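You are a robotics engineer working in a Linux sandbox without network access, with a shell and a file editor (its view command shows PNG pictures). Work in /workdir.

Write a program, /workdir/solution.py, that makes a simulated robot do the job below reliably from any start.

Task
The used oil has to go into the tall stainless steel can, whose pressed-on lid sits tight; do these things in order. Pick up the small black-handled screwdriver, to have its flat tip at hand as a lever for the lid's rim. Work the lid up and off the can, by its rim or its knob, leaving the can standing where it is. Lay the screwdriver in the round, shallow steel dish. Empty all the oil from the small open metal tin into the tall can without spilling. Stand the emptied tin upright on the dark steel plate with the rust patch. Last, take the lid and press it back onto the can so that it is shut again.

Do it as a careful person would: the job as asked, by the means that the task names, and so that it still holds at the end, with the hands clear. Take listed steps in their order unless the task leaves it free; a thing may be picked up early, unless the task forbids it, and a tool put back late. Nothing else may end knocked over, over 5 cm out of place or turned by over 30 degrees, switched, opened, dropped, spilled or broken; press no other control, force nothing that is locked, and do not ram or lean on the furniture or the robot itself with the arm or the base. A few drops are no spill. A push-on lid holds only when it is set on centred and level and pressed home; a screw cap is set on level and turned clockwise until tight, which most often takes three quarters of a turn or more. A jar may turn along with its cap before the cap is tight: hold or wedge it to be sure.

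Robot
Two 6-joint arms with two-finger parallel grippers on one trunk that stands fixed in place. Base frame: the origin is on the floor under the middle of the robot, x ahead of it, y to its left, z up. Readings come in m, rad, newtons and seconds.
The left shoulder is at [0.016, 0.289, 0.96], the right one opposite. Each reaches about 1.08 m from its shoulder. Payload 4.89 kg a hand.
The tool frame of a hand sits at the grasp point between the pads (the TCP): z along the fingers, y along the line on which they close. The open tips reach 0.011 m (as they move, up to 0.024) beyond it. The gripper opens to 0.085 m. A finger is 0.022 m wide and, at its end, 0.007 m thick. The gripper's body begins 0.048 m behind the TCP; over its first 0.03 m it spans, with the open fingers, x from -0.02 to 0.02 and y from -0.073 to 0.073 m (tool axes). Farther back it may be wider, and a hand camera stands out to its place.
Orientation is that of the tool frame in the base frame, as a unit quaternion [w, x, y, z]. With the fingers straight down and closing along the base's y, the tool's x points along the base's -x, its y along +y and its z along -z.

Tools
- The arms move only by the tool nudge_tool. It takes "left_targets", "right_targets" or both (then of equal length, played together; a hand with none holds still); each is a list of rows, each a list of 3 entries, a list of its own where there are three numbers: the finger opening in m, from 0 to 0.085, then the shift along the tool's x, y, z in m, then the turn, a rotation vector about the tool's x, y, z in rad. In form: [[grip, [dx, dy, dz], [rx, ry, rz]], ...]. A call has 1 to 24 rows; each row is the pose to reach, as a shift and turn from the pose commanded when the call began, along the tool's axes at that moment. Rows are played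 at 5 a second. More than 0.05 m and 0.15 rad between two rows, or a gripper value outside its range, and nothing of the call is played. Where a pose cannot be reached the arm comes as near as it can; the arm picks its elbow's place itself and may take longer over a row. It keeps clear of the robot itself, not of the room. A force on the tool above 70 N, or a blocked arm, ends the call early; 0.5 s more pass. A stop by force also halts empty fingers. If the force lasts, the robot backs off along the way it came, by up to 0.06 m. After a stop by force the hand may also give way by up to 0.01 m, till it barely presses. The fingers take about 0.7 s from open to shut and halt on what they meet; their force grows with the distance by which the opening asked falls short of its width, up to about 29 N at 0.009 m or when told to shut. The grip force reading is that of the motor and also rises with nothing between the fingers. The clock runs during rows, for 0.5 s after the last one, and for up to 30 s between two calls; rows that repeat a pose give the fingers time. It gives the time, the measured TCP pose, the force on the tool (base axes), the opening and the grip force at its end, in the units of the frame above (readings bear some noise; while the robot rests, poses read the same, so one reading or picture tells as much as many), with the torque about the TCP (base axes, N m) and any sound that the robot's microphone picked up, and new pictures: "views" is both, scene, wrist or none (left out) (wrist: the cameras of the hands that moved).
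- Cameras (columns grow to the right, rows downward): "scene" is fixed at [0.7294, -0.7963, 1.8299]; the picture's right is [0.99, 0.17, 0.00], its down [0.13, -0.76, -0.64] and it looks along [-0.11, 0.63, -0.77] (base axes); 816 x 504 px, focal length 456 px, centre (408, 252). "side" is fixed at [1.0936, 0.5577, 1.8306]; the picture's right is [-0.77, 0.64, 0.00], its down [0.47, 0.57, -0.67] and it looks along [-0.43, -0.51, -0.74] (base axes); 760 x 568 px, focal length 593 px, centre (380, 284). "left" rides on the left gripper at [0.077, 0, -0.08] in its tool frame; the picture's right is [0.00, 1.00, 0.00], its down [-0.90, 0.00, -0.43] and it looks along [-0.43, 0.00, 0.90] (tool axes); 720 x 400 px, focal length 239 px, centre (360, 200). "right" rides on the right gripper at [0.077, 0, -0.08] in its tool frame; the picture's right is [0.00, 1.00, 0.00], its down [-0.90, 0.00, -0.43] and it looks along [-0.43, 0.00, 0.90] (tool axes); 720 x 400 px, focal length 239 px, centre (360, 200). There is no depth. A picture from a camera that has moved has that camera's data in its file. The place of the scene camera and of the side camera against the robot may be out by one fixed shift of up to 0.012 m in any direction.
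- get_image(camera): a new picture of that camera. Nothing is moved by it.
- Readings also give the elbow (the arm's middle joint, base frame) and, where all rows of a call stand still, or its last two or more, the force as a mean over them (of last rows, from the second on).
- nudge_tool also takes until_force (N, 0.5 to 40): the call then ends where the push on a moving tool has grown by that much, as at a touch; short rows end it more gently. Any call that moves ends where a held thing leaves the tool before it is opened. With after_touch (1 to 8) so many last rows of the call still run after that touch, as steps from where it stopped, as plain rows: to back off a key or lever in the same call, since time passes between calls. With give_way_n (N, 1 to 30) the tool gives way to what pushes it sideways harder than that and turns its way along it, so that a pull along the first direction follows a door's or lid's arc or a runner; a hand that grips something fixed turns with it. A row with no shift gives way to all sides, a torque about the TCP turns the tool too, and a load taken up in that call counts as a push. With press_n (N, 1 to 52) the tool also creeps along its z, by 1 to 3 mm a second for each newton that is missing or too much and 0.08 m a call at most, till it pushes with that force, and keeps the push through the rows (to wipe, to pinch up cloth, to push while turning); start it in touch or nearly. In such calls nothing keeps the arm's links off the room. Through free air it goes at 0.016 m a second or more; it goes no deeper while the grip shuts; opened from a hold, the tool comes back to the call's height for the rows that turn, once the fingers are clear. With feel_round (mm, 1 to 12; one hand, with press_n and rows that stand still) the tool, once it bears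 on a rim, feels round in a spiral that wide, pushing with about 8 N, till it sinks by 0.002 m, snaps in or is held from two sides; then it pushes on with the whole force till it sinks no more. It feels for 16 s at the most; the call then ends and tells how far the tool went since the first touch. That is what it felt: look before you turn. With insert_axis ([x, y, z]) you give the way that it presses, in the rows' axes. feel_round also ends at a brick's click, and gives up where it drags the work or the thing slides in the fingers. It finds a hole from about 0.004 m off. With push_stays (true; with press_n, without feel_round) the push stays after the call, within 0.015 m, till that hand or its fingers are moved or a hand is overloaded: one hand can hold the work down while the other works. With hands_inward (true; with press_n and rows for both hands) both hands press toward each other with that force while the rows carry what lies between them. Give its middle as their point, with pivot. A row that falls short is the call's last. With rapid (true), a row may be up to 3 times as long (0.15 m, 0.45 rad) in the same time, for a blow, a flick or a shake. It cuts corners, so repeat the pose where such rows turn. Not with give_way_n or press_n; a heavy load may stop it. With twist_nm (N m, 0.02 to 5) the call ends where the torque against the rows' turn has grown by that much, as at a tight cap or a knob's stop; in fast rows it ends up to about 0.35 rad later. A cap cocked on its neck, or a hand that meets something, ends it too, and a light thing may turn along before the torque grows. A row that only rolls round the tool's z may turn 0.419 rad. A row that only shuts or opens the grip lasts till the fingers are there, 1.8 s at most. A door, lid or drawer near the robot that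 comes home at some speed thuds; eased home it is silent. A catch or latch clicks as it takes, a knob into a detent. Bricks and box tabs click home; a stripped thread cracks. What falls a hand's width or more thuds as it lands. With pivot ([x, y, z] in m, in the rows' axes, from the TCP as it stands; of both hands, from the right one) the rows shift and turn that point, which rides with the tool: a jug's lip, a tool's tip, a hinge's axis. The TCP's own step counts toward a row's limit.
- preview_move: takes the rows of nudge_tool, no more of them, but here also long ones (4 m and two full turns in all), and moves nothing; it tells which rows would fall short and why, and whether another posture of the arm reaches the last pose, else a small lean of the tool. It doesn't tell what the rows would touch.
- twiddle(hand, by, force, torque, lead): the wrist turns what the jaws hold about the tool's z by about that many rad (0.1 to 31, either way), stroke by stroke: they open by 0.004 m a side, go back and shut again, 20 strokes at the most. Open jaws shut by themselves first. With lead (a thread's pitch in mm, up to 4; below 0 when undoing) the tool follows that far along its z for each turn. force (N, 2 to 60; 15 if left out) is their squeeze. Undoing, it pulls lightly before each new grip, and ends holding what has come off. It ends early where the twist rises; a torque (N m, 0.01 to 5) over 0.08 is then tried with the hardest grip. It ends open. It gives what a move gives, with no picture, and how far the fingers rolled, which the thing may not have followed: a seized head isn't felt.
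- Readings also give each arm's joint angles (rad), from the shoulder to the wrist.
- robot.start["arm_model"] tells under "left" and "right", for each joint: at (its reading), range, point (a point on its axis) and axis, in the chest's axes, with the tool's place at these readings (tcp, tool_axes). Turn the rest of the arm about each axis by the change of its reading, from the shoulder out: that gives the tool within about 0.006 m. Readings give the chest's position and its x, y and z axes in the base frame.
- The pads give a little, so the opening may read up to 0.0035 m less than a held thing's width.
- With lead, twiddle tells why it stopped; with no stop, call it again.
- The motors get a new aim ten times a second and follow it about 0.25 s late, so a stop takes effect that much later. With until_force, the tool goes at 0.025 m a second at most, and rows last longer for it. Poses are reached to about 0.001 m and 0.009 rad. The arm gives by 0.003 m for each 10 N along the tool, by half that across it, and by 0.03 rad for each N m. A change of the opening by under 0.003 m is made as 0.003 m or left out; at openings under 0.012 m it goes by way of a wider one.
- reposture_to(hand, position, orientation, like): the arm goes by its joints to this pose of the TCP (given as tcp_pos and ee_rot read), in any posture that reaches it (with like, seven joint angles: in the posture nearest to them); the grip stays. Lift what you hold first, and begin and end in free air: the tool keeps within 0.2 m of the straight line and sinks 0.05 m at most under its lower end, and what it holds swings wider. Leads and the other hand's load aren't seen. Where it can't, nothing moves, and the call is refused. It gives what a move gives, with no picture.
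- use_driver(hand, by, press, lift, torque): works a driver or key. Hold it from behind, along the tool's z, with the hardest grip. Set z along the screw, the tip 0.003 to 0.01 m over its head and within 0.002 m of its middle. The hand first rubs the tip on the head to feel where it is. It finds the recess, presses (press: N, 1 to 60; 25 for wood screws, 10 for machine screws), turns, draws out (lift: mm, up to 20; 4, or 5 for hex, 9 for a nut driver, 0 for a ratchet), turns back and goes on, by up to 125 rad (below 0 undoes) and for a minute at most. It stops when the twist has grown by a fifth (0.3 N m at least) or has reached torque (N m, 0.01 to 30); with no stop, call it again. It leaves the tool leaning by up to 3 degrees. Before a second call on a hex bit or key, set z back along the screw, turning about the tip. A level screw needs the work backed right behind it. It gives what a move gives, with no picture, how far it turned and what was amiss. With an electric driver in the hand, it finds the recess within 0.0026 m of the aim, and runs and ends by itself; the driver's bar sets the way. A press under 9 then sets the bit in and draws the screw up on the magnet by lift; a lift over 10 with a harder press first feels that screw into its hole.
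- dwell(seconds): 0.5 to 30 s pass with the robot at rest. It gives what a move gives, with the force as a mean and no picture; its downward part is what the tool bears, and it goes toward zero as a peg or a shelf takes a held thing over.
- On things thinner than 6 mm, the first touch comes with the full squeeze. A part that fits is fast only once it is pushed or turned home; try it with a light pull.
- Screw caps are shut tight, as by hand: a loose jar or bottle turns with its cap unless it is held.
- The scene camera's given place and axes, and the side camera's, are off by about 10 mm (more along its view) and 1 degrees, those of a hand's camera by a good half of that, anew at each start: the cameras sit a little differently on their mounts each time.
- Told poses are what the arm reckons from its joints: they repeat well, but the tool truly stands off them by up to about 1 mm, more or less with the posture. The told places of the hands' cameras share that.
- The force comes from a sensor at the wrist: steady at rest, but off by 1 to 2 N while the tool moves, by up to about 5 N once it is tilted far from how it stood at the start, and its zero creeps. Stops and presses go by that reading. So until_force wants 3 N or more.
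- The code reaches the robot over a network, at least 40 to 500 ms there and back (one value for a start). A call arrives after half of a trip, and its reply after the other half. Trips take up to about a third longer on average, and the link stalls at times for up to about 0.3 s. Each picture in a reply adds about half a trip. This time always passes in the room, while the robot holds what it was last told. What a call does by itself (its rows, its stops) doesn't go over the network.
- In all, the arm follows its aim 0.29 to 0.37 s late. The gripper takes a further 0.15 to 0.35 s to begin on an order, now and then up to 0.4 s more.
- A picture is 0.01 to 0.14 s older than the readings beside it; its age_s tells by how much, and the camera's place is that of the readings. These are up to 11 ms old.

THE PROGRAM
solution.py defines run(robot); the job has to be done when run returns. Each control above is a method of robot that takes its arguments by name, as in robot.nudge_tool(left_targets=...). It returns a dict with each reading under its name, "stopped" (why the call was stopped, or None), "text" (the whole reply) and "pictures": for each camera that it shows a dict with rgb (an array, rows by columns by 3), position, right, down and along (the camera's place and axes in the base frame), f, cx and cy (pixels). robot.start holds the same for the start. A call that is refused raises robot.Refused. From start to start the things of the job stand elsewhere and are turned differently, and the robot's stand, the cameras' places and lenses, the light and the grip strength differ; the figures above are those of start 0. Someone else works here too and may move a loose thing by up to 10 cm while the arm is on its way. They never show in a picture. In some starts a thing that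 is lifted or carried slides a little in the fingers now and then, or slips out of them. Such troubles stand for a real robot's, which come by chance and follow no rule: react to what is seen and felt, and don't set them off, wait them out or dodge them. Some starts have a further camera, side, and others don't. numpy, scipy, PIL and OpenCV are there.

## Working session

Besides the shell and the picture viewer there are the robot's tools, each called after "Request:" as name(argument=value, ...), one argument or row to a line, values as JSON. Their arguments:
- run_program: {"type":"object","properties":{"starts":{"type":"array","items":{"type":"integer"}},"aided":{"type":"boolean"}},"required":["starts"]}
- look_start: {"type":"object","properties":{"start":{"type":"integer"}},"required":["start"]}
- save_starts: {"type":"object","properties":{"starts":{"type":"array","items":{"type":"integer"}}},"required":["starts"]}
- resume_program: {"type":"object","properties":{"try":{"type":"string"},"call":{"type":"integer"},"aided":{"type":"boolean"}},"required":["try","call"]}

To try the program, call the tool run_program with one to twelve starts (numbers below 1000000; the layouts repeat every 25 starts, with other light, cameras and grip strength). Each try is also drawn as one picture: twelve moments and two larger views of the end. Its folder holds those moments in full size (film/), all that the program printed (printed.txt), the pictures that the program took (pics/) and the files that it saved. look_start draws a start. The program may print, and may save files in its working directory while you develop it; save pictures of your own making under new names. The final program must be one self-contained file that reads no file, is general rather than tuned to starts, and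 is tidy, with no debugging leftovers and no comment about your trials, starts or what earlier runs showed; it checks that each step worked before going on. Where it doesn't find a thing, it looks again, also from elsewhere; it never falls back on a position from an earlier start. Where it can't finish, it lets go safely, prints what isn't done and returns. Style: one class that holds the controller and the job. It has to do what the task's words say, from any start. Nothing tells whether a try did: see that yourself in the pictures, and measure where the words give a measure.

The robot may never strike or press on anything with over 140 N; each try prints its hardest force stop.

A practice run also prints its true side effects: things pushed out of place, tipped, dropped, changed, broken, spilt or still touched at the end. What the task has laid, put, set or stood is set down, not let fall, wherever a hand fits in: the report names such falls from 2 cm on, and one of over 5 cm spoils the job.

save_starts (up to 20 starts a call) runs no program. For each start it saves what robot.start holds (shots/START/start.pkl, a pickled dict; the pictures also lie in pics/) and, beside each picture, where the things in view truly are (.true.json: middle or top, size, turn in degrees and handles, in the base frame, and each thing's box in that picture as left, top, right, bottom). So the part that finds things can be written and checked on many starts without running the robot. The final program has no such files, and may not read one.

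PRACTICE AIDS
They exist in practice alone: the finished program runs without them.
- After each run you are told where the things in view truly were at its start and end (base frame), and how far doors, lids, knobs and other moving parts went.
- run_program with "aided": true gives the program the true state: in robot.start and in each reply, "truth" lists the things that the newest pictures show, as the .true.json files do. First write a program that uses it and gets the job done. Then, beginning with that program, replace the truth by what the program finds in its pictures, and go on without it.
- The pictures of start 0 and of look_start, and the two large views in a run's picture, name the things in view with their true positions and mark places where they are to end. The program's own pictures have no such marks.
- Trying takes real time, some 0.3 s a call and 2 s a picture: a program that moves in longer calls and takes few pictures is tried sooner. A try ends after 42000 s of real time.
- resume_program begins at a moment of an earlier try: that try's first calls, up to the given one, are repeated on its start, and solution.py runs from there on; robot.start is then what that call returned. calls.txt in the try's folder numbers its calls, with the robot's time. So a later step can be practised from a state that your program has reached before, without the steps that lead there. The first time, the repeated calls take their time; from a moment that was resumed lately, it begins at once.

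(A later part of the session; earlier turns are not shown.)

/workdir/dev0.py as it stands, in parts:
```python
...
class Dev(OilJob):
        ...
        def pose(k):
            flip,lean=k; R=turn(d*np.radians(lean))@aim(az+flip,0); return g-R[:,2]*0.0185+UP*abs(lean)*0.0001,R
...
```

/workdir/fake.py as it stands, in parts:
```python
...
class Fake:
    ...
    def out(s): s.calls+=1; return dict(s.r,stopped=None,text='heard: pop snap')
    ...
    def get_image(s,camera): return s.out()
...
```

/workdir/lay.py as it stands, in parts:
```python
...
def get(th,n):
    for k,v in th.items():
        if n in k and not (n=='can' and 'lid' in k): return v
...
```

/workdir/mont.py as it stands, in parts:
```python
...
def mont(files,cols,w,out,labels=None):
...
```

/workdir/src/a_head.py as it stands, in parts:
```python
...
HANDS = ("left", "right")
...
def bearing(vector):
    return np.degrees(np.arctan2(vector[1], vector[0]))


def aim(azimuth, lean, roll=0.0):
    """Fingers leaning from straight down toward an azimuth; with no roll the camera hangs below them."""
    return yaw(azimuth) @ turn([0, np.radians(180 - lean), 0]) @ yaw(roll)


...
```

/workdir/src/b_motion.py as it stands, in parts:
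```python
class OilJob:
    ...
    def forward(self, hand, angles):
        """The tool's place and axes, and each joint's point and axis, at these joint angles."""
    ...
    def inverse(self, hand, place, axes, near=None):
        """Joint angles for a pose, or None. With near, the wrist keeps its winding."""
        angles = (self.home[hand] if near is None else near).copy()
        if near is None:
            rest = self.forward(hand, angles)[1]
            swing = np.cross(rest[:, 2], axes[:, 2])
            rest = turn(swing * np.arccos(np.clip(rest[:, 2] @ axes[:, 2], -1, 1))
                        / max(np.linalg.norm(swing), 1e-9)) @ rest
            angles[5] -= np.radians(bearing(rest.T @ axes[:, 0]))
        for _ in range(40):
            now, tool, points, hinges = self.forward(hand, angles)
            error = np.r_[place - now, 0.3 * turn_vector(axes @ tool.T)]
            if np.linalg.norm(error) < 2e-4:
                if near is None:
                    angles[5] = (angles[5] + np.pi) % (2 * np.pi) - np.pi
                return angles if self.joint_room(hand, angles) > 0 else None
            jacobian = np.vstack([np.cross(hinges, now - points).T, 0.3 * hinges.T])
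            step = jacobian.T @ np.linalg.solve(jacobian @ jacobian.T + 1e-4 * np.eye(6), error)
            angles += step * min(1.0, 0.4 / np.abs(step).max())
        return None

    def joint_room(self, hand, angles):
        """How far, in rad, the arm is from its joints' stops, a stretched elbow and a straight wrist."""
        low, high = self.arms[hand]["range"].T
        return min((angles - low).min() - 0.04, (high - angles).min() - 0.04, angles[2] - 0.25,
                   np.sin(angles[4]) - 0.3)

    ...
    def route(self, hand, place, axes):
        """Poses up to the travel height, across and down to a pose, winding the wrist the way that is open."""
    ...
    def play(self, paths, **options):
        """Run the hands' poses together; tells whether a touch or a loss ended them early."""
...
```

```bash
cd /workdir && cat dev0.py e12.py && cat e11.py && cat fake.py lay.py ortho.py mont.py last.sh
```

```text
np.set_printoptions(precision=4,suppress=True,linewidth=200)
class Dev(OilJob):
    def truth(s,cam='scene',r=None):
        r=r or s.robot.get_image(camera=cam)
        t=r.get('truth')
        if isinstance(t,dict): t=t.get('things',t)
        if not hasattr(s,'tr'): s.tr={}
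        for x in t:
            n=x['name']
            k='lid' if 'can lid' in n else 'can' if 'rag can' in n else 'driver' if 'screwdriver' in n else 'dish' if 'dish' in n else 'tin' if 'oil tin' in n else 'plate' if 'rusty' in n else None
            if k: s.tr[k]=x
    def T(s,k): return np.array(s.tr[k]['centre'],float)
    def show(s,h,tag=''):
        p,R=s.pose(h)
        print(tag,h[0],'t',s.reply['time_s'],'p',p,'e',((p-s.aimed[h][0])*1000).round(1),'F',np.round(s.reply[h+'_ft_force'],1),'g',s.gap(h),(s.reply['stopped'] or '')[:60],*[l for l in s.reply['text'].split('\n') if not l.startswith(('left','right','chest','time','stopped'))])
    def note(s,r):
        OilJob.note(s,r)
        h=[l for l in r['text'].split('\n') if l.startswith('heard')]
        if h: print('    t',r['time_s'],h)
    def st(s,tag):
        s.truth(); print('  ',tag,'can',s.T('can'),s.tr['can']['tilt'],'lid',s.T('lid'),s.tr['lid']['tilt'])
    def pick(s):
        c=s.T('driver'); az=s.tr['driver']['yaw']; d=heading(az); g=at(c-0.008*d,BENCH+0.0065)
        def pose(k):
            flip,lean=k; R=turn(d*np.radians(lean))@aim(az+flip,0); return g-R[:,2]*0.0185+UP*abs(lean)*0.0001,R
        k=s.best([(f,l) for l in (0,8,-8,14,-14) for f in (0,180)],lambda k:s.merit('right',[(pose(k)[0]+UP*0.12,pose(k)[1]),pose(k)],0.028)+0.3,'pick')
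        p,R=pose(k); s.opening['right']=0.028
        s.go('right',p+UP*0.1,R); s.move('right',p+UP*0.01); s.move('right',p,rows=3); s.grip('right',0.0); s.show('right','pick %s'%(k,))
        s.driver_tip=R.T@(at(c+d*DRIVER_LENGTH/2,BENCH+0.0065)-p)
    def lever_axes(s,az,beta):
        side=np.sign(s.driver_tip[0])
        return turn(heading(az+90)*np.radians(beta))@aim(az-90,65,90*side)
    def knob(s,c,seat,az):
        R=aim(az,45); return at(c,seat+0.043)-0.012*R[:,2],R
    def lever(s):
        can=s.places['can']; az=120; u=heading(az)
        def hold(tip,beta): 
            R=s.lever_axes(az,beta); return tip-R@s.driver_tip,R
        RL=aim(az-180,62); pl=at(can+u*0.051,1.032)
        s.play({'right':s.route('right',*hold(at(can-u*0.052,LID_SEAT+LID_HEIGHT+0.012),-5)),'left':s.route('left',pl+u*0.04,RL)})
        s.shift('right',-UP*0.025,step=0.004,until_force=3.5)
        p,R=s.pose('right'); top=(p+R@s.driver_tip)[2]; print('top',top)
        s.play({'right':s.line('right',s.aimed['right'][0]+UP*0.006)+[hold(at(can-u*0.075,top+0.006),-5),hold(at(can-u*0.075,top-0.035),-5),hold(at(can-u*0.067,top-0.035),-5)],'left':s.line('left',pl+u*0.008,rows=3)})
        for squeeze in (0.007,0.009,0.011,0.011):
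            f0=s.force('right')
            s.play({'right':s.line('right',s.aimed['right'][0]+u*0.018,step=0.003),'left':s.line('left',s.aimed['left'][0]-u*0.018,step=0.003)},until_force=4)
            p,R=s.pose('right'); tip=at(p+R@s.driver_tip,top-0.0295)
            s.move('right',*hold(tip,-5),rows=3)
            tip=tip+u*squeeze
            s.play({'right':s.line('right',*hold(tip,-5),rows=4),'left':s.line('left',at(s.aimed['left'][0]-u*squeeze,pl[2]-0.002),rows=4)}); print('pinch',s.force('right')-f0)
            for beta in range(-1,20,4):
                s.move('right',*hold(tip,beta),rows=2)
                if not s.lid_fast: break
            print('POP',beta,s.lid_fast)
            pr,pm=s.pose('right')[0],s.pose('left')[0]
            s.play({'right':s.line('right',at(pr,s.aimed['right'][0][2]),rows=6),'left':s.line('left',at(pm,1.0355),rows=6)}); print('eased',np.array(s.reply['right_ft_force'])-f0)
            up=0 if s.lid_fast else 0.005
            if up: s.play({h:s.line(h,s.aimed[h][0]+UP*up,rows=3) for h in HANDS}); s.st('raised')
            tip=s.aimed['right'][0]+s.aimed['right'][1]@s.driver_tip
            a=s.line('right',*hold(at(tip,top-0.035),-5),rows=5); b=s.line('left',at(pm,pl[2]),rows=len(a))
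            s.play({'right':a+[(a[-1][0]-u*0.007,a[-1][1])],'left':b+[(b[-1][0]+u*0.007,b[-1][1])]})
            if not s.lid_fast: break
        s.play({'right':s.line('right',s.aimed['right'][0]-u*0.05),'left':s.line('left',s.aimed['left'][0]+u*0.04)})
        s.st('away'); print('moved',s.T('can')-can)
        s.places['can']=s.T('can')
    def lid_off(s):
        can=s.places['can']; az=s.outward('left',can)
        p,R=s.knob(can,LID_SEAT,az); s.opening['left']=0.05
        s.go('left',p+UP*0.04,R); s.move('left',p,rows=4); f0=s.force('left'); s.grip('left',0.0); s.show('left','knob')
        s.shift('left',UP*0.007,rows=3); f=s.force('left')-f0; print('load',f)
        if f[2]<-3.2: s.move('left',p,rows=3); s.grip('left',0.05); raise RuntimeError('heavy')
        s.shift('left',UP*0.045,step=0.01)
        best=None
        for x in np.arange(s.edge+0.08,s.edge+0.24,0.02):
            for y in np.arange(-0.25,0.35,0.02):
                c=np.array([x,y,0]); d=min(apart(c,s.places['can'])-0.09,apart(c,s.places['tin'])-0.06,apart(c,s.places['plate'])-0.085,apart(c,s.places['dish'])-0.075)-0.063
                if d>0.01: best=(best or [])+[(-min(d,0.05)+0.05*apart(c,[0.06,0.42]),tuple(c))]
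        ch=[(np.array(c),s.outward('left',c)+d) for _,c in sorted(best)[:20] for d in (0,20,-20,40)]
        spot,az2=s.best(ch,lambda c:s.merit('left',[s.knob(c[0],BENCH+h,c[1]) for h in (0.2,0.1,0)],0.05),'put lid'); print('spot',spot,az2)
        p,R=s.knob(spot,BENCH,az2)
        s.play({'left':s.gentle('left',at(p,1.15),R,0.04)}); s.move('left',p+UP*0.012); s.move('left',p-UP*0.006,step=0.004,until_force=4); s.show('left','lid down')
        s.grip('left',0.05); s.shift('left',UP*0.05); s.places['lid']=spot; s.lid_az=az2
    def lay(s):
        d=s.places['dish']; R=aim(s.outward('right',d),0); mid=s.driver_tip*[1,1,1]-np.sign(s.driver_tip[0])*np.array([DRIVER_LENGTH/2,0,0])
        p=at(d,BENCH+0.02)-R@mid
        s.go('right',p+UP*0.015,R); s.move('right',p-UP*0.008,step=0.004,until_force=4); s.show('right','dish'); s.grip('right',0.03); s.park('right')
    def pour_path(s,az,sense):
        way=[(50-15*k/4,0) for k in range(5)]+[(35,180*k/48) for k in range(1,49)]+[(35+37*k/12,180) for k in range(1,13)]
        R0=aim(az,50,180); axis=R0.T@UP; out=[]
        for lean,roll in way:
            R=aim(az,lean,180-sense*roll); n=R@axis
            down=-UP+n*n[2]; down=down/np.linalg.norm(down) if np.linalg.norm(down)>1e-3 else heading(az)
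            lip=n*(TIN_HEIGHT-0.024)+down*TIN_RADIUS
            out.append((at(s.places['can'],CAN_TOP+0.022+TIN_HEIGHT*max(n[2],0))-lip,R))
        return out
    def pour(s):
        tin=s.places['tin']; can=s.places['can']; pl=s.places['plate']; g=at(tin,BENCH+0.024); gp=at(pl,BENCH+PLATE_HEIGHT+0.024)
        def plan(c):
            sense,d1,d2,d3=c
            R1=aim(s.outward('left',tin)+sense*d1,50,180); path=s.pour_path(s.outward('left',can)+sense*d2,sense); R3=aim(s.outward('left',pl)+sense*d3,50,180)
            return R1,path,R3
        def merit(c):
            R1,path,R3=plan(c)
            return s.merit('left',[(g,R1),(g+UP*0.1,R1),(at(g,1.14),R1)]+path[::8]+path[::-16]+[(at(gp,1.14),R3),(gp,R3)],0.085,('tin',))
        c=s.best([(sense,d,d,d) for d in (35,45,25,55,15) for sense in (1,-1)],merit,'pour'); print('plan',c,merit(c))
        R1,path,R3=plan(c); s.opening['left']=0.085
        s.go('left',g+UP*0.07,R1); s.truth('left'); s.move('left',g,step=0.015); f0=s.force('left'); s.grip('left',0.0); s.show('left','tin')
        s.play({'left':s.gentle('left',at(g,1.14))}); print('load',s.force('left')-f0)
        s.play({'left':s.gentle('left',*path[0])}); s.truth('left')
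        for k in range(1,len(path),8):
            s.play({'left':path[k:k+8]}); s.truth('left')
        s.force('left',4); s.truth('left'); s.truth('side')
        s.play({'left':path[-1::-2]}); s.truth('left')
        s.play({'left':s.gentle('left',at(gp,1.14),R3,0.04)}); s.move('left',gp+UP*0.012); s.move('left',gp-UP*0.006,step=0.004,until_force=4); s.show('left','tin down')
        s.grip('left',0.085); s.shift('left',UP*0.06,step=0.02); s.places['tin']=pl
    def close(s):
        p,R=s.knob(s.places['lid'],BENCH,s.lid_az); s.opening['left']=0.05
        s.go('left',p+UP*0.04,R); s.move('left',p,rows=4); s.grip('left',0.0); s.show('left','knob2')
        s.move('left',at(p,1.14)); del s.places['lid']; can=s.places['can']
        p,R=s.knob(can,LID_SEAT,s.outward('left',can)); s.play({'left':s.gentle('left',p+UP*0.035,R,0.04)}); s.truth(); print('lid-can',s.T('lid')-s.T('can'),s.tr['lid']['tilt'])
        f0=s.force('left')
        s.move('left',p-UP*0.003,step=0.004,until_force=4); s.show('left','on')
        for k in range(8):
            s.shift('left',-UP*0.003,rows=2); print(k,np.array(s.reply['left_ft_force'])-f0,s.pose('left')[0][2])
            if s.lid_fast: break
        s.move('left',p); s.grip('left',0.05); s.park('left')
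def run(robot):
    s=Dev(robot); s.truth(r=robot.start)
    for k in ('can','dish','tin','plate'): s.places[k]=s.T(k)
    s.edge=min(s.T('tin')[0]-0.04,s.T('driver')[0]-0.03,s.T('plate')[0]-0.05,s.T('can')[0]-0.08,s.T('dish')[0]-0.08)
    try: s.pick(); s.lever(); s.go('right',at(s.places['dish'],1.15),aim(0,0,0)); s.lid_off(); s.lay(); s.pour(); s.close()
    except RuntimeError as e: print('!!',e)
def run(robot):
    s=Dev(robot); s.opening['left']=0.0
    s.truth(); p0,R=s.pose('left'); az=bearing(R[:,2]); u=heading(az); v=heading(az+90)
    rel=p0-(s.T('lid')-UP*0.022)   # tcp from the middle of the lid's lower edge
    def hold(edge,a):
        T=turn(-v*np.radians(a)); return edge+T@(rel+u*0.0595),T@R
    for du,dv in ((0,0),(0,3),(3,0),(-3,0),(2.5,-3),(-2.5,-3),(0,5)):
        s.truth(); can0=s.T('can'); can=can0+(u*du+v*dv)/1000; wall=can-u*0.0585
        s.move('left',*hold(at(wall-u*0.006,CAN_TOP+0.008),12),rows=2); f0=s.force('left')
        s.move('left',*hold(at(wall-u*0.006,CAN_TOP-0.007),12),step=0.003,until_force=3.5); st1=bool(s.reply['stopped'])
        z=(s.pose('left')[0]-hold(np.zeros(3),12)[0])[2]
        z=min(z,CAN_TOP-0.004)
        s.play({'left':s.line('left',*hold(at(wall+u*0.004,z),12),rows=5)}); f1=np.array(s.reply['left_ft_force'])-f0; s.truth(); t1=s.tr['can']['tilt']
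        s.play({'left':[hold(at(wall+u*0.004,z+(CAN_TOP-0.006-z)*k/8),12-12*k/8) for k in range(1,9)]}); f2=np.array(s.reply['left_ft_force'])-f0
        s.move('left',*hold(at(wall+u*0.002,1.047),0),step=0.003,until_force=4); s.truth()
        print(du,dv,'stop',st1,round(z,4),f1.round(1),t1,f2.round(1),'lid',s.T('lid')-s.T('can'),s.tr['lid']['tilt'],s.tr['can']['tilt'],'can moved',s.T('can')-can0)
        s.move('left',at(s.aimed['left'][0],p0[2]),step=0.006)
"kinematic stand-in for the robot, to catch plain errors offline"
import pickle,numpy as np,sys,importlib.util
from scipy.spatial.transform import Rotation as Rot
from lay import truth
class Refused(Exception): pass
class Fake:
    Refused=Refused
    def __init__(s,n,mod):
        s.start=pickle.load(open(f'/workdir/shots/{n}/start.pkl','rb')); s.start['truth']=list(truth(n).values()); s.r=dict(s.start); s.job=mod.OilJob(s); s.q={h:s.job.home[h] for h in('left','right')}; s.p={h:s.job.pose(h) for h in s.q}; s.rows=0; s.calls=0
    def out(s): s.calls+=1; return dict(s.r,stopped=None,text='heard: pop snap')
    def dwell(s,seconds): return s.out()
    def get_image(s,camera): return s.out()
    def nudge_tool(s,left_targets=None,right_targets=None,**k):
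        for h,T in(('left',left_targets),('right',right_targets)):
            if not T: continue
            assert len(T)<=24
            p0,R0=s.p[h]; pl,Rl=p0,R0
            for g,d,w in T:
                p=p0+R0@d; R=R0@Rot.from_rotvec(w).as_matrix()
                assert np.linalg.norm(p-pl)<=0.0501,(np.linalg.norm(p-pl)); assert Rot.from_matrix(R@Rl.T).magnitude()<=0.1501,Rot.from_matrix(R@Rl.T).magnitude()
                q=s.job.inverse(h,p,R,s.q[h])
                if q is None: print('!!unreachable',h,p.round(3),s.q[h].round(2))
                else: s.q[h]=q
                pl,Rl=p,R
            s.p[h]=(p,R); x=Rot.from_matrix(R).as_quat(); s.r[h+'_tcp_pos']=p; s.r[h+'_ee_rot']=[x[3],*x[:3]]; s.r[h+'_joint angles']=np.insert(s.q[h],2,0); s.r[h+'_finger_gap']=g
        s.rows+=len(left_targets or right_targets); s.r['time_s']=round(s.rows*0.2+s.calls*0.8,1)
        return s.out()
if __name__=='__main__':
    spec=importlib.util.spec_from_file_location('sol','/workdir/solution.py'); mod=importlib.util.module_from_spec(spec); spec.loader.exec_module(mod)
    for n in sys.argv[1:]:
        print('=====',n)
        try: mod.run(Fake(int(n),mod))
        except RuntimeError as e: print('!!',e)
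import json,glob,numpy as np
def truth(s):
    th={}
    for f in glob.glob(f'/workdir/shots/{s}/pics/*.true.json'):
        for t in json.load(open(f))['things']: th[t['name']]=t
    return th
def get(th,n):
    for k,v in th.items():
        if n in k and not (n=='can' and 'lid' in k): return v
if __name__=='__main__':
  for s in range(25):
    th=truth(s); 
    if s+25<40:
        th2=truth(s+25)
    o=[]
    for n in('can','screwdriver','dish','oil tin','rusty'):
        t=get(th,n)
        o.append('%s %s'%(n[:3],'(%.3f %.3f %4d)'%(t['centre'][0],t['centre'][1],t['yaw']) if t else '   ---             '))
    sd=get(th,'screwdriver'); c=np.array(get(th,'can')['centre'][:2])
    if sd:
        p=np.array(sd['centre'][:2]); u=np.array([np.cos(np.radians(sd['yaw'])),np.sin(np.radians(sd['yaw']))]); g=p-0.008*u
        o.append('tcp %.3f camH %.3f camT %.3f'%(np.linalg.norm(g-c),np.linalg.norm(g-0.077*u-c),np.linalg.norm(g+0.077*u-c)))
    print('%2d'%s,*o)
import pickle,numpy as np,cv2
from mont import mont
def ortho(p,z=0.88,x0=0.45,x1=1.25,y0=-0.85,y1=0.9,res=0.0025):
    xs=np.arange(x1,x0,-res); ys=np.arange(y1,y0,-res)
    X,Y=np.meshgrid(xs,ys,indexing='ij'); P=np.stack([X,Y,np.full_like(X,z)],-1)-p['position']
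    d=P@p['along']; u=P@p['right']/d*p['f']+p['cx']; v=P@p['down']/d*p['f']+p['cy']
    return cv2.remap(p['rgb'][...,::-1],u.astype('f4'),v.astype('f4'),cv2.INTER_LINEAR)
if __name__=='__main__':
    ims=[];L=[]
    for s in (0,1,4,5,8,14,17,22):
        d=pickle.load(open(f'shots/{s}/start.pkl','rb'))
        ims.append(ortho(d['pictures']['side'])); L.append(s)
    mont(ims,2,700,'v/a.png',L)
import sys,cv2,numpy as np
def mont(files,cols,w,out,labels=None):
    ims=[]
    for i,f in enumerate(files):
        im=cv2.imread(f) if isinstance(f,str) else f
        s=w/im.shape[1]
        im=cv2.resize(im,(w,int(im.shape[0]*s)),interpolation=cv2.INTER_AREA if s<1 else cv2.INTER_CUBIC)
        if labels: cv2.putText(im,str(labels[i]),(4,14),0,0.5,(0,255,255),1)
        ims.append(im)
    h=max(i.shape[0] for i in ims)
    rows=(len(ims)+cols-1)//cols
    M=np.zeros((rows*h,cols*w,3),np.uint8)
    for k,im in enumerate(ims):
        r,c=divmod(k,cols); M[r*h:r*h+im.shape[0],c*w:c*w+w]=im
    cv2.imwrite(out,M)
if __name__=='__main__':
    mont(sys.argv[4:],int(sys.argv[2]),int(sys.argv[3]),sys.argv[1],[f.split('/')[-1][:-4] for f in sys.argv[4:]])
#!/bin/bash
date; for D in $(ls -d runs/* | tail -${1:-1}); do echo "== $D"; cat $D/printed.txt; done
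```

View /workdir/start0/pics/000_scene.png

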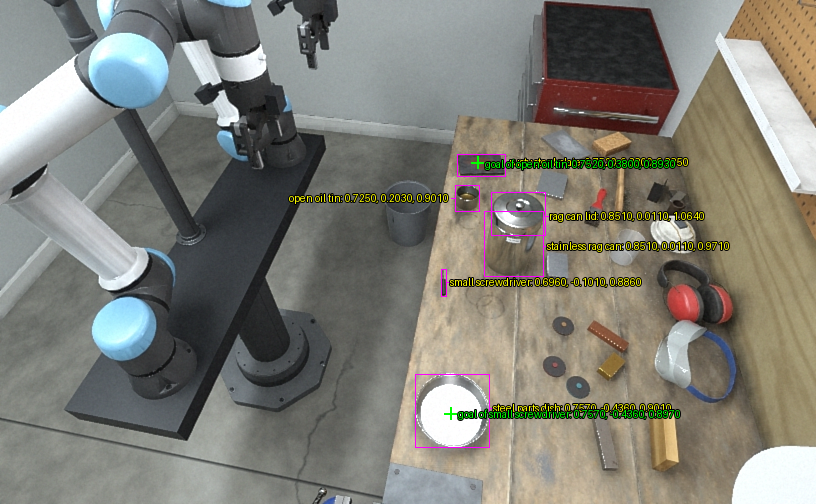

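```bash
cd /workdir && python3 - <<'E'
from mont import mont
mont([f'shots/{s}/pics/000_{c}.png' for s in (0,4,11,17) for c in ('left','right')],2,720,'v/a.png',[f'{s}{c}' for s in (0,4,11,17) for c in ('left','right')])
E
ls shots/0/pics; cat shots/0/pics/000_left.true.json | head -80; python3 lay.py
```

```text
000_left.json
000_left.png
000_left.true.json
000_right.json
000_right.png
000_right.true.json
000_scene.json
000_scene.png
000_scene.true.json
000_side.json
000_side.png
000_side.true.json
{"time_s": 0.0, "things": [{"name": "small screwdriver", "centre": [0.696, -0.101, 0.886], "size": [0.081, 0.013, 0.013], "yaw": 99.0, "tilt": 0, "foot_top_z": [0.88, 0.893]}, {"name": "stainless rag can", "centre": [0.851, 0.011, 0.971], "size": [0.117, 0.117, 0.182], "yaw": 83.0, "tilt": 0, "foot_top_z": [0.88, 1.062], "box": [268, 283, 327, 355]}, {"name": "steel parts dish", "centre": [0.757, -0.436, 0.901], "size": [0.15, 0.146, 0.042], "yaw": -166.0, "tilt": 0, "foot_top_z": [0.88, 0.922], "box": [106, 258, 169, 303]}, {"name": "open oil tin", "centre": [0.725, 0.203, 0.901], "size": [0.066, 0.066, 0.042], "yaw": -106.0, "tilt": 0, "foot_top_z": [0.88, 0.922], "box": [359, 256, 385, 285]}, {"name": "rusty steel plate", "centre": [0.752, 0.38, 0.885], "size": [0.14, 0.09, 0.01], "yaw": 12.0, "tilt": 0, "foot_top_z": [0.88, 0.89], "box": [415, 250, 453, 295]}, {"name": "rag can lid", "centre": [0.851, 0.011, 1.064], "size": [0.126, 0.126, 0.044], "yaw": 83.0, "tilt": 0, "foot_top_z": [1.042, 1.086], "handles": [[0.851, 0.011, 1.08]], "box": [264, 335, 319, 377]}]} 0 can (0.851 0.011   83) scr (0.696 -0.101   99) dis (0.757 -0.436 -166) oil (0.725 0.203 -106) rus (0.752 0.380   12) tcp 0.195 camH 0.242 camT 0.171
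 1 can (0.689 0.021    3) scr (0.633 -0.141  -12) dis (0.799 -0.501    0) oil (0.579 0.173  166) rus (0.599 0.387  -73) tcp 0.173 camH 0.200 camT 0.177
 2 can (0.804 0.100   -8) scr (0.764 -0.205  144) dis (0.749 -0.534 -166) oil (0.727 0.278  -26) rus (0.817 0.539   74) tcp 0.312 camH 0.356 camT 0.281
 3 can (0.710 0.010 -106) scr (0.610 -0.340   40) dis (0.621 -0.497 -121) oil (0.621 0.227   53) rus (0.683 0.390   27) tcp 0.371 camH 0.437 camT 0.309
 4 can (0.706 0.235 -139) scr (0.664 -0.060 -173) dis (0.699 -0.345  125) oil (0.617 0.039   22) rus (0.651 0.422 -146) tcp 0.296 camH 0.288 camT 0.323
 5 can (0.649 -0.092   47) scr (0.578 -0.289  -85) dis (0.686 -0.280   81) oil (0.674 0.133   49) rus (0.624 0.413   42) tcp 0.202 camH 0.137 camT 0.274
 6 can (0.733 0.110  -11) scr (0.642 -0.138  151) dis (0.765 -0.448   25) oil (0.694 0.376   27) rus (0.657 0.560   87) tcp 0.266 camH 0.290 camT 0.263
 7 can (0.743 -0.019 -138) scr (0.680 -0.138   20) dis (0.702 -0.391   45) oil (0.758 0.187  -89) rus (0.711 0.383  172) tcp 0.141 camH 0.206 camT 0.095
 8 can (0.794 0.124   20) scr (0.658 -0.043  125) dis (0.651 -0.238  152) oil (0.605 0.040   -1) rus (0.700 0.447   45) tcp 0.218 camH 0.252 camT 0.207
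 9 can (0.799 0.018  170) scr (0.742 -0.104  -16) dis (0.779 -0.432 -120) oil (0.733 0.192  -17) rus (0.754 0.520  -66) tcp 0.136 camH 0.170 camT 0.141
10 can (0.796 0.160   10) scr (0.740 -0.075   57) dis (0.730 -0.347   80) oil (0.644 0.247   32) rus (0.815 0.513  -74) tcp 0.249 camH 0.323 camT 0.178
11 can (0.736 -0.017   35) scr (0.701 -0.187  -60) dis (0.744 -0.345   11) oil (0.696 0.154  155) rus (0.749 0.507  -95) tcp 0.168 camH 0.124 camT 0.230
12 can (0.790 -0.003  -72) scr (0.695 -0.218 -162) dis (0.759 -0.519  -48) oil (0.709 0.207 -169) rus (0.687 0.549   20) tcp 0.230 camH 0.189 camT 0.286
13 can (0.774 -0.010  -78) scr (0.698 -0.159  -95) dis (0.693 -0.343 -156) oil (0.647 0.195   64) rus (0.703 0.503   49) tcp 0.160 camH 0.094 camT 0.233
14 can (0.884 0.038  175) scr (0.719 -0.207   97) dis (0.757 -0.433  139) oil (0.720 0.074   96) rus (0.811 0.405  -41) tcp 0.301 camH 0.364 camT 0.247
15 can (0.779 -0.039  138) scr (0.741 -0.317 -142) dis (0.725 -0.534  114) oil (0.647 0.178   96) rus (0.768 0.328   22) tcp 0.275 camH 0.228 camT 0.334
16 can (0.720 0.070   97) scr (0.684 -0.093   41) dis (0.728 -0.388  -32) oil (0.587 0.318  152) rus (0.609 0.523   51) tcp 0.173 camH 0.241 camT 0.119
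17 can (0.768 -0.029   -2) scr (0.718 -0.194  -36) dis (0.718 -0.378  -38) oil (0.593 0.006  120) rus (0.672 0.283 -121) tcp 0.170 camH 0.165 camT 0.206
18 can (0.759 0.044 -136) scr (0.727 -0.240  -60) dis (0.693 -0.472   91) oil (0.612 0.069 -157) rus (0.701 0.337    8) tcp 0.279 camH 0.223 camT 0.344
19 can (0.751 0.034   83) scr (0.701 -0.125  -35) dis (0.776 -0.362   78) oil (0.817 0.271  -15) rus (0.731 0.574   77) tcp 0.164 camH 0.163 camT 0.199
20 can (0.775 0.071   65) scr (0.701 -0.106  -29) dis (0.773 -0.248  -26) oil (0.748 0.211   70) rus (0.783 0.361   84) tcp 0.191 camH 0.201 camT 0.211
21 can (0.810 0.115  100) scr (0.730 -0.107  168) dis (0.817 -0.452  104) oil (0.715 0.241  -66) rus (0.843 0.368  -71) tcp 0.235 camH 0.240 camT 0.255
22 can (0.816 -0.134   76) scr (0.699 -0.319  138) dis (0.713 -0.461   84) oil (0.633 0.100 -111) rus (0.770 0.338  170) tcp 0.220 camH 0.248 camT 0.218
23 can (0.791 -0.005   83) scr (0.634 -0.241  -31) dis (0.808 -0.503  132) oil (0.642 0.067 -153) rus (0.739 0.320 -160) tcp 0.284 camH 0.300 camT 0.289
24 can (0.804 0.091   78) scr (0.648 -0.086  116) dis (0.620 -0.516   86) oil (0.602 0.088  156) rus (0.604 0.451   57) tcp 0.239 camH 0.280 camT 0.219
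```

View /workdir/v/a.png

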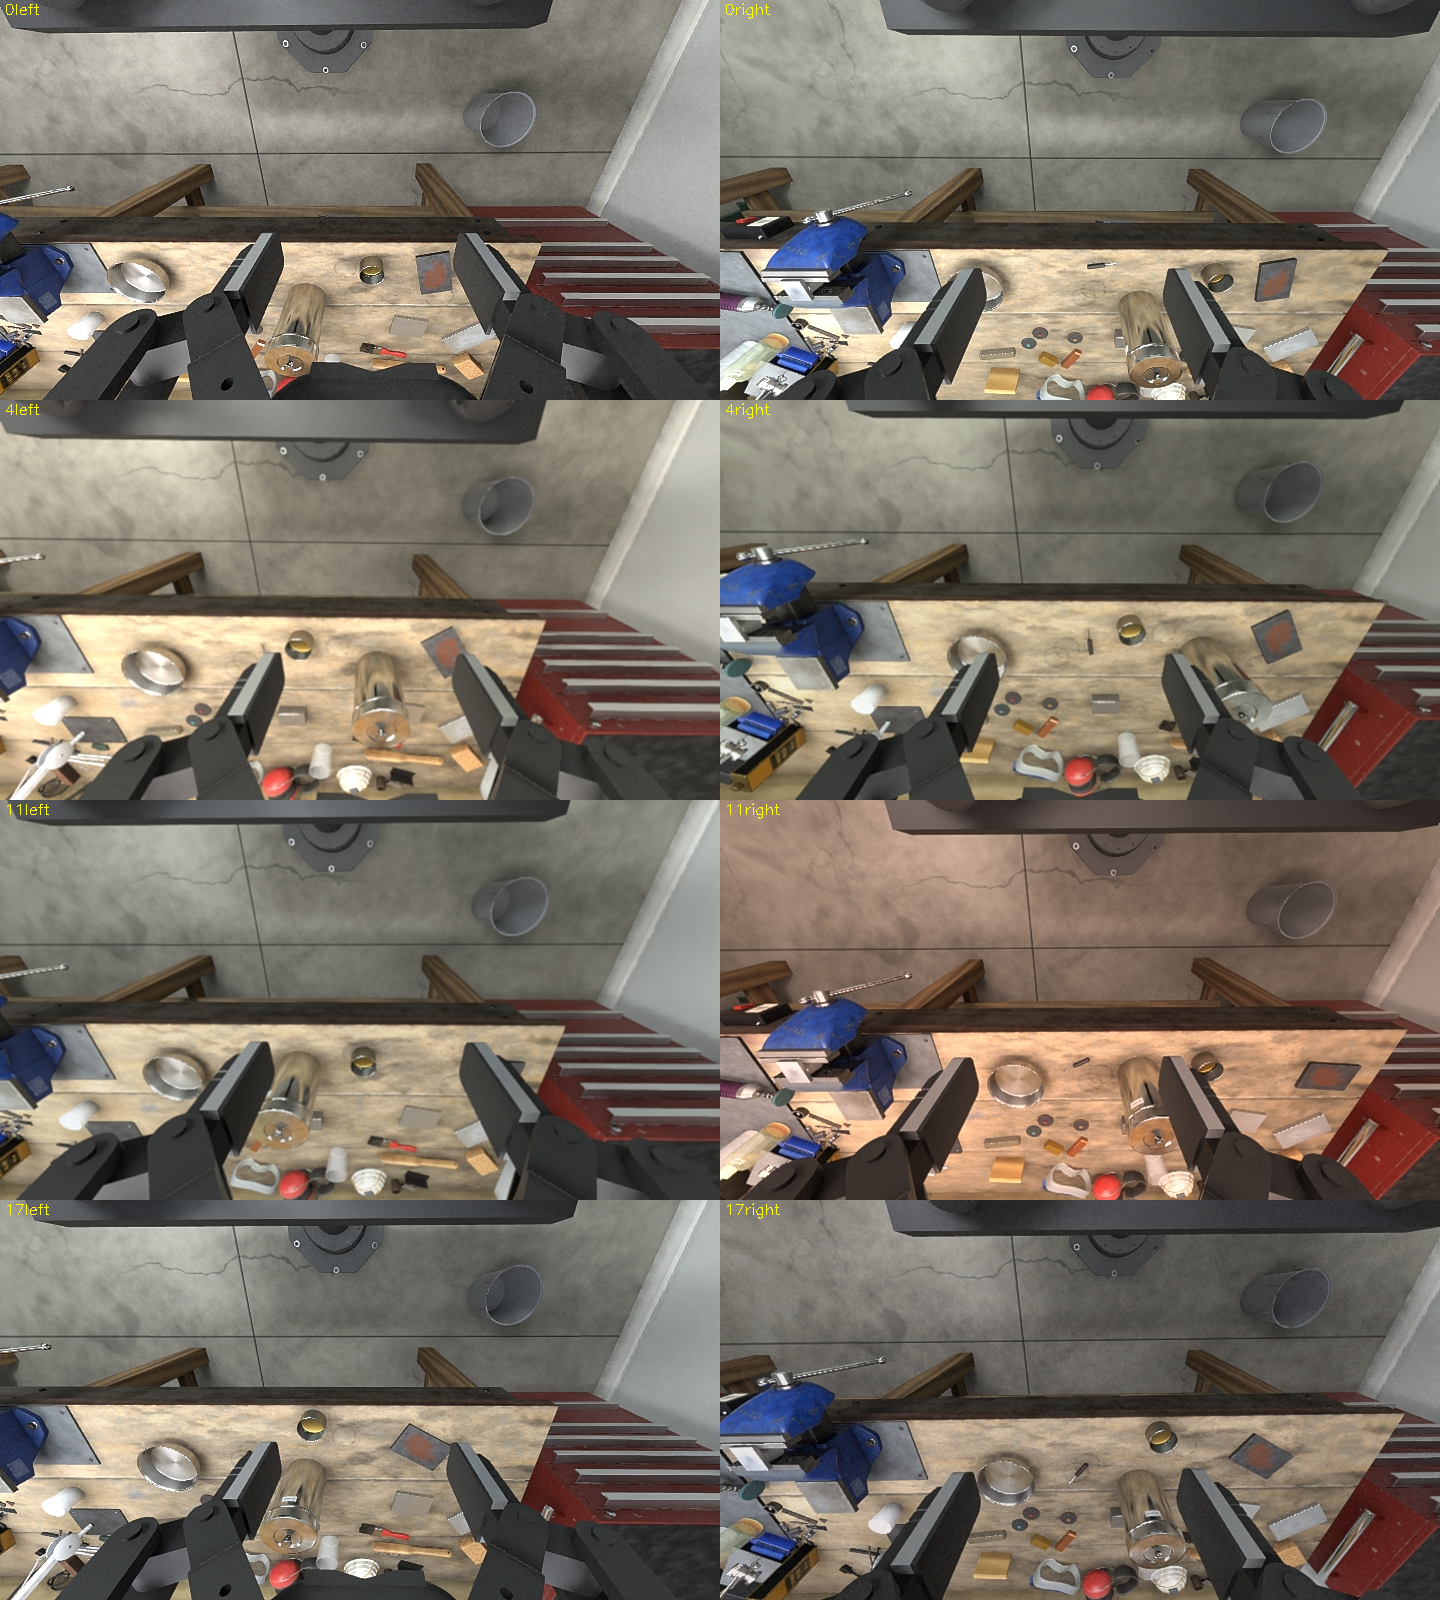

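```bash
cd /workdir && ls runs | tail -8; ls runs/019_start11 runs/019_start11/pics | head -40; cat runs/019_start11/pics/$(ls runs/019_start11/pics | grep left.json | head -1); echo; cat runs/019_start11/printed.txt; python3 - <<'E'
import pickle,numpy as np
np.set_printoptions(precision=4,suppress=True)
for s in range(8):
    d=pickle.load(open(f'shots/{s}/start.pkl','rb'))
    for h in('left','right'):
        p=d['pictures'][h]; print(s,h,np.array(p['position'])-d[h+'_tcp_pos'],np.array(p['along']),p['f'],p['cx'],p['cy'],p['rgb'].shape)
print(d['arm_model']['left']['range'])
E
df -h /workdir | tail -1
```

```text
017_start4
018_start4
019_start11
019_start4
019_start5
019_start7
020_start11
021_start11
runs/019_start11:
calls.txt
film
film.png
pics
printed.txt
solution.py

runs/019_start11/pics:
000_left.json
000_left.png
000_right.json
000_right.png
000_scene.json
000_scene.png
000_side.json
000_side.png
046_scene.json
046_scene.png
049_scene.json
049_scene.png
078_left.json
078_left.png
087_left.json
087_left.png
090_left.json
090_left.png
092_left.json
092_left.png
094_left.json
094_left.png
097_left.json
097_left.png
099_left.json
099_left.png
101_left.json
101_left.png
104_left.json
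104_left.png
106_left.json
{"position": [0.2791, 0.1558, 1.3925], "right": [0.0028, 1.0, -0.003], "down": [0.9033, -0.0012, 0.429], "along": [0.429, -0.0039, -0.9033], "f": 239.1, "cx": 360.0, "cy": 200.0, "age_s": 0.036}
pick (0, 0) r t 8.6 p [ 0.6966 -0.1794  0.9045] e [-0.4  0.7 -0.5] F [-0.4  0.6  0.4] g 0.0128 
top 1.070562713547318
pinch [  9.2 -13.7  -3.4]
    t 32.3 ['heard: pop']
POP 3 False
    t 34.4 ['heard: snap']
eased [ 0.6 -0.5 -2.3]
pinch [ 13.  -20.5  -2.8]
    t 46.6 ['heard: pop']
POP 3 False
    t 48.8 ['heard: snap']
eased [ 2.5 -2.7 -2.4]
pinch [ 14.4 -25.   -2.3]
    t 61.0 ['heard: pop']
POP 3 False
eased [ 1.  -3.1 -0.5]
   raised can [ 0.741 -0.017  0.972] 1 lid [ 0.742 -0.018  1.069] 0
   away can [ 0.741 -0.017  0.971] 0 lid [ 0.741 -0.017  1.065] 0
moved [0.005 0.    0.   ]
knob l t 84.3 p [ 0.7335 -0.013   1.0938] e [-0.4 -0.6  0.3] F [-2.1 -1.   1. ] g 0.0225 
load [-0.2 -0.3 -1.3]
spot [0.776 0.31  0.   ] -8.733005173715313
lid down l t 97.0 p [0.7678 0.3108 0.9305] e [0. 0. 0.] F [-0.9 -0.4  0.2] g 0.0225 stopped in row 5 (left hand): the force on the tool changed 
dish r t 104.8 p [ 0.7349 -0.3462  0.9184] e [0. 0. 0.] F [0.2 0.6 1.6] g 0.0128 stopped in row 6 (right hand): the force on the tool changed
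plan (-1, 15, 15, 15) 0.8884317316797444
tin l t 126.1 p [0.6962 0.1541 0.9047] e [0.2 0.1 0.7] F [-1.5 -1.4  1.7] g 0.0655 
load [ 0.6 -0.4 -0.7]
tin down l t 182.0 p [0.7493 0.5074 0.9147] e [0. 0. 0.] F [-0.3 -0.2  0.6] g 0.0655 stopped in row 5 (left hand): the force on the tool changed 
knob2 l t 198.6 p [0.767  0.3113 0.9313] e [-0.6  0.  -0.2] F [-1.3 -1.3  1.5] g 0.0225 
lid-can [-0.001  0.001  0.128] 0
on l t 209.2 p [ 0.7319 -0.0127  1.095 ] e [0. 0. 0.] F [-0.6 -1.3  0.9] g 0.0225 stopped in row 10 (left hand): the force on the tool changed
0 [ 1.1 -0.3  6. ] 1.0948
1 [ 1.3 -0.5  9.6] 1.0946
    t 213.2 ['heard: snap']
2 [ 2.9 -1.6 13.6] 1.0937
0 left [-0.0777  0.0002  0.0791] [ 0.4296  0.0014 -0.903 ] 239.1 360.0 200.0 (400, 720, 3)
0 right [-0.0771  0.0001  0.0807] [ 0.4297  0.0009 -0.9029] 239.1 360.0 200.0 (400, 720, 3)
1 left [-0.0768  0.0007  0.0792] [ 0.4303 -0.0004 -0.9027] 239.1 360.0 200.0 (400, 720, 3)
1 right [-0.077  -0.0002  0.0806] [ 0.4313 -0.0003 -0.9022] 239.1 360.0 200.0 (400, 720, 3)
2 left [-0.0775  0.001   0.0793] [ 0.4318 -0.0023 -0.902 ] 239.1 360.0 200.0 (400, 720, 3)
2 right [-0.0774  0.0001  0.0808] [ 0.4315 -0.0002 -0.9022] 239.1 360.0 200.0 (400, 720, 3)
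3 left [-0.0767  0.0009  0.0789] [ 0.4315 -0.0007 -0.9021] 239.1 360.0 200.0 (400, 720, 3)
3 right [-0.0773  0.0006  0.0811] [ 0.4304 -0.0013 -0.9026] 239.1 360.0 200.0 (400, 720, 3)
4 left [-0.0777 -0.0004  0.0796] [ 0.4313 -0.0013 -0.9022] 239.1 360.0 200.0 (400, 720, 3)
4 right [-0.0768 -0.0002  0.0809] [ 0.4308 -0.0012 -0.9025] 239.1 360.0 200.0 (400, 720, 3)
5 left [-0.0778  0.0003  0.0794] [ 0.4295 -0.0012 -0.9031] 239.1 360.0 200.0 (400, 720, 3)
5 right [-0.0771 -0.0003  0.0809] [ 0.4296 -0.0011 -0.903 ] 239.1 360.0 200.0 (400, 720, 3)
6 left [-0.0779 -0.0006  0.0794] [ 0.4289  0.0019 -0.9034] 239.1 360.0 200.0 (400, 720, 3)
6 right [-0.0768 -0.0008  0.0811] [ 0.4308  0.0028 -0.9025] 239.1 360.0 200.0 (400, 720, 3)
7 left [-0.0775 -0.0005  0.0791] [ 0.4308 -0.001  -0.9024] 239.1 360.0 200.0 (400, 720, 3)
7 right [-0.0765 -0.0004  0.081 ] [ 0.4284  0.0003 -0.9035] 239.1 360.0 200.0 (400, 720, 3)
[[-2.96706, 2.96706], [-1.65806, 1.95477], [0.0, 0.0], [0.03491, 2.86234], [-1.15192, 4.76475], [-2.96706, 2.96706], [-3.05433, 3.05433]]
/dev/vda        252G  2.1G   80G   3% /
```

```bash
cd /workdir && cat > e13.py <<'E'
import pickle
SURVEY = ((0.58, 0.42, 1.20, 35, 0), (0.72, 0.30, 1.22, 0, 0), (0.70, 0.14, 1.22, 0, 90), (0.62, 0.16, 1.22, 15, 165), (0.50, 0.42, 1.20, 45, 165))
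def run(robot):
    s=Dev(robot); out=[]
    for x,y,z,lean,roll in SURVEY:
        paths={'left':s.route('left',np.array([x,y,z]),aim(0,lean,roll)),'right':s.route('right',np.array([x,y-0.6,z]),aim(0,lean,-roll))}
        s.play({h:p+p[-1:]*2 for h,p in paths.items()})
        for h in HANDS:
            r=robot.get_image(camera=h); pic=dict(r['pictures'][h]); pic['rgb']=cv2.imencode('.png',pic['rgb'])[1]
            out.append(dict(hand=h,pic=pic,pose=s.pose(h,r),gap=r[h+'_finger_gap'],truth=r.get('truth')))
    print(r['time_s'])
    pickle.dump(out,open('views.pkl','wb'))
E
cat src/a_head.py src/b_motion.py dev0.py e13.py > solution.py
cat > t.py <<'E'
import numpy as np,pickle
exec(open('solution.py').read())
from fake import Fake
import solution
f=Fake(0,solution); s=solution.Dev(f)
for x,y,z,lean,roll in SURVEY:
    for h,yy,r in(('left',y,roll),('right',y-0.6,-roll)):
        q=s.inverse(h,np.array([x,yy,z]),aim(0,lean,r)); print(h,None if q is None else (q.round(2),round(s.joint_room(h,q),2)))
    paths={'left':s.route('left',np.array([x,y,z]),aim(0,lean,roll)),'right':s.route('right',np.array([x,y-0.6,z]),aim(0,lean,-roll))}
    print([len(p) for p in paths.values()]); s.play(paths)
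E
python3 t.py
```

```text
left (array([-0.36, -0.28,  1.92,  2.21,  1.37, -0.3 ]), np.float64(0.68))
right (array([ 0.26, -0.1 ,  1.78,  2.27,  1.72,  0.21]), np.float64(0.69))
[10, 7]
    t 2.0 ['heard: pop snap']
left (array([-0.02,  0.45,  0.82,  1.26,  1.57, -0.02]), np.float64(0.57))
right (array([-0.02,  0.45,  0.82,  1.26,  1.57, -0.02]), np.float64(0.57))
[7, 6]
    t 4.2 ['heard: pop snap']
left (array([ 0.22,  0.54,  0.67,  1.21,  1.57, -1.35]), np.float64(0.42))
right (array([-0.27,  0.36,  0.94,  1.3 ,  1.57, -1.84]), np.float64(0.69))
[15, 15]
    t 8.0 ['heard: pop snap']
left (array([ 0.24,  0.14,  1.31,  1.7 ,  1.63, -2.65]), np.float64(0.37))
right NoneTraceback (most recent call last):
  File "/workdir/t.py", line 9, in <module>
    paths={'left':s.route('left',np.array([x,y,z]),aim(0,lean,roll)),'right':s.route('right',np.array([x,y-0.6,z]),aim(0,lean,-roll))}
                                                                             ~~~~~~~^^^^^^^^^^^^^^^^^^^^^^^^^^^^^^^^^^^^^^^^^^^^^^^^^
  File "/workdir/solution.py", line 232, in route
    raise RuntimeError(f"the {hand} hand cannot reach {place.round(2)}")
RuntimeError: the right hand cannot reach [ 0.62 -0.44  1.22]
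```

```bash
cd /workdir && python3 - <<'E'
import re
s=open('src/b_motion.py').read()
s=s.replace("""            rest = self.forward(hand, angles)[1]
""","""            _, rest, _, hinges = self.forward(hand, angles)
            winding = np.sign(hinges[5] @ rest[:, 2])
""").replace("angles[5] -= np.radians(bearing(rest.T @ axes[:, 0]))","angles[5] += winding * np.radians(bearing(rest.T @ axes[:, 0]))")
open('src/b_motion.py','w').write(s)
E
sed -i 's/15, 165), (0.50, 0.42, 1.20, 45, 165)/15, 145), (0.50, 0.40, 1.20, 45, 145)/' e13.py
cat src/a_head.py src/b_motion.py dev0.py e13.py > solution.py; python3 t.py | grep -v heard
```

```text
left (array([-0.36, -0.28,  1.92,  2.21,  1.37, -0.3 ]), np.float64(0.68))
right (array([ 0.26, -0.1 ,  1.78,  2.27,  1.72,  0.21]), np.float64(0.69))
[10, 7]
left (array([-0.02,  0.45,  0.82,  1.26,  1.57, -0.02]), np.float64(0.57))
right (array([-0.02,  0.45,  0.82,  1.26,  1.57, -0.02]), np.float64(0.57))
[7, 6]
left (array([ 0.22,  0.54,  0.67,  1.21,  1.57, -1.35]), np.float64(0.42))
right (array([-0.27,  0.36,  0.94,  1.3 ,  1.57, -1.84]), np.float64(0.69))
[15, 15]
left (array([ 0.24,  0.14,  1.31,  1.7 ,  1.63, -2.3 ]), np.float64(0.7))
right (array([-0.31, -0.02,  1.47,  1.71,  1.49, -2.83]), np.float64(0.18))
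[10, 10]
left (array([-0.45, -0.58,  2.18,  2.33,  1.26, -2.86]), np.float64(0.16))
right (array([ 0.29, -0.33,  2.06,  2.49,  1.77, -2.32]), np.float64(0.68))
[8, 8]
```

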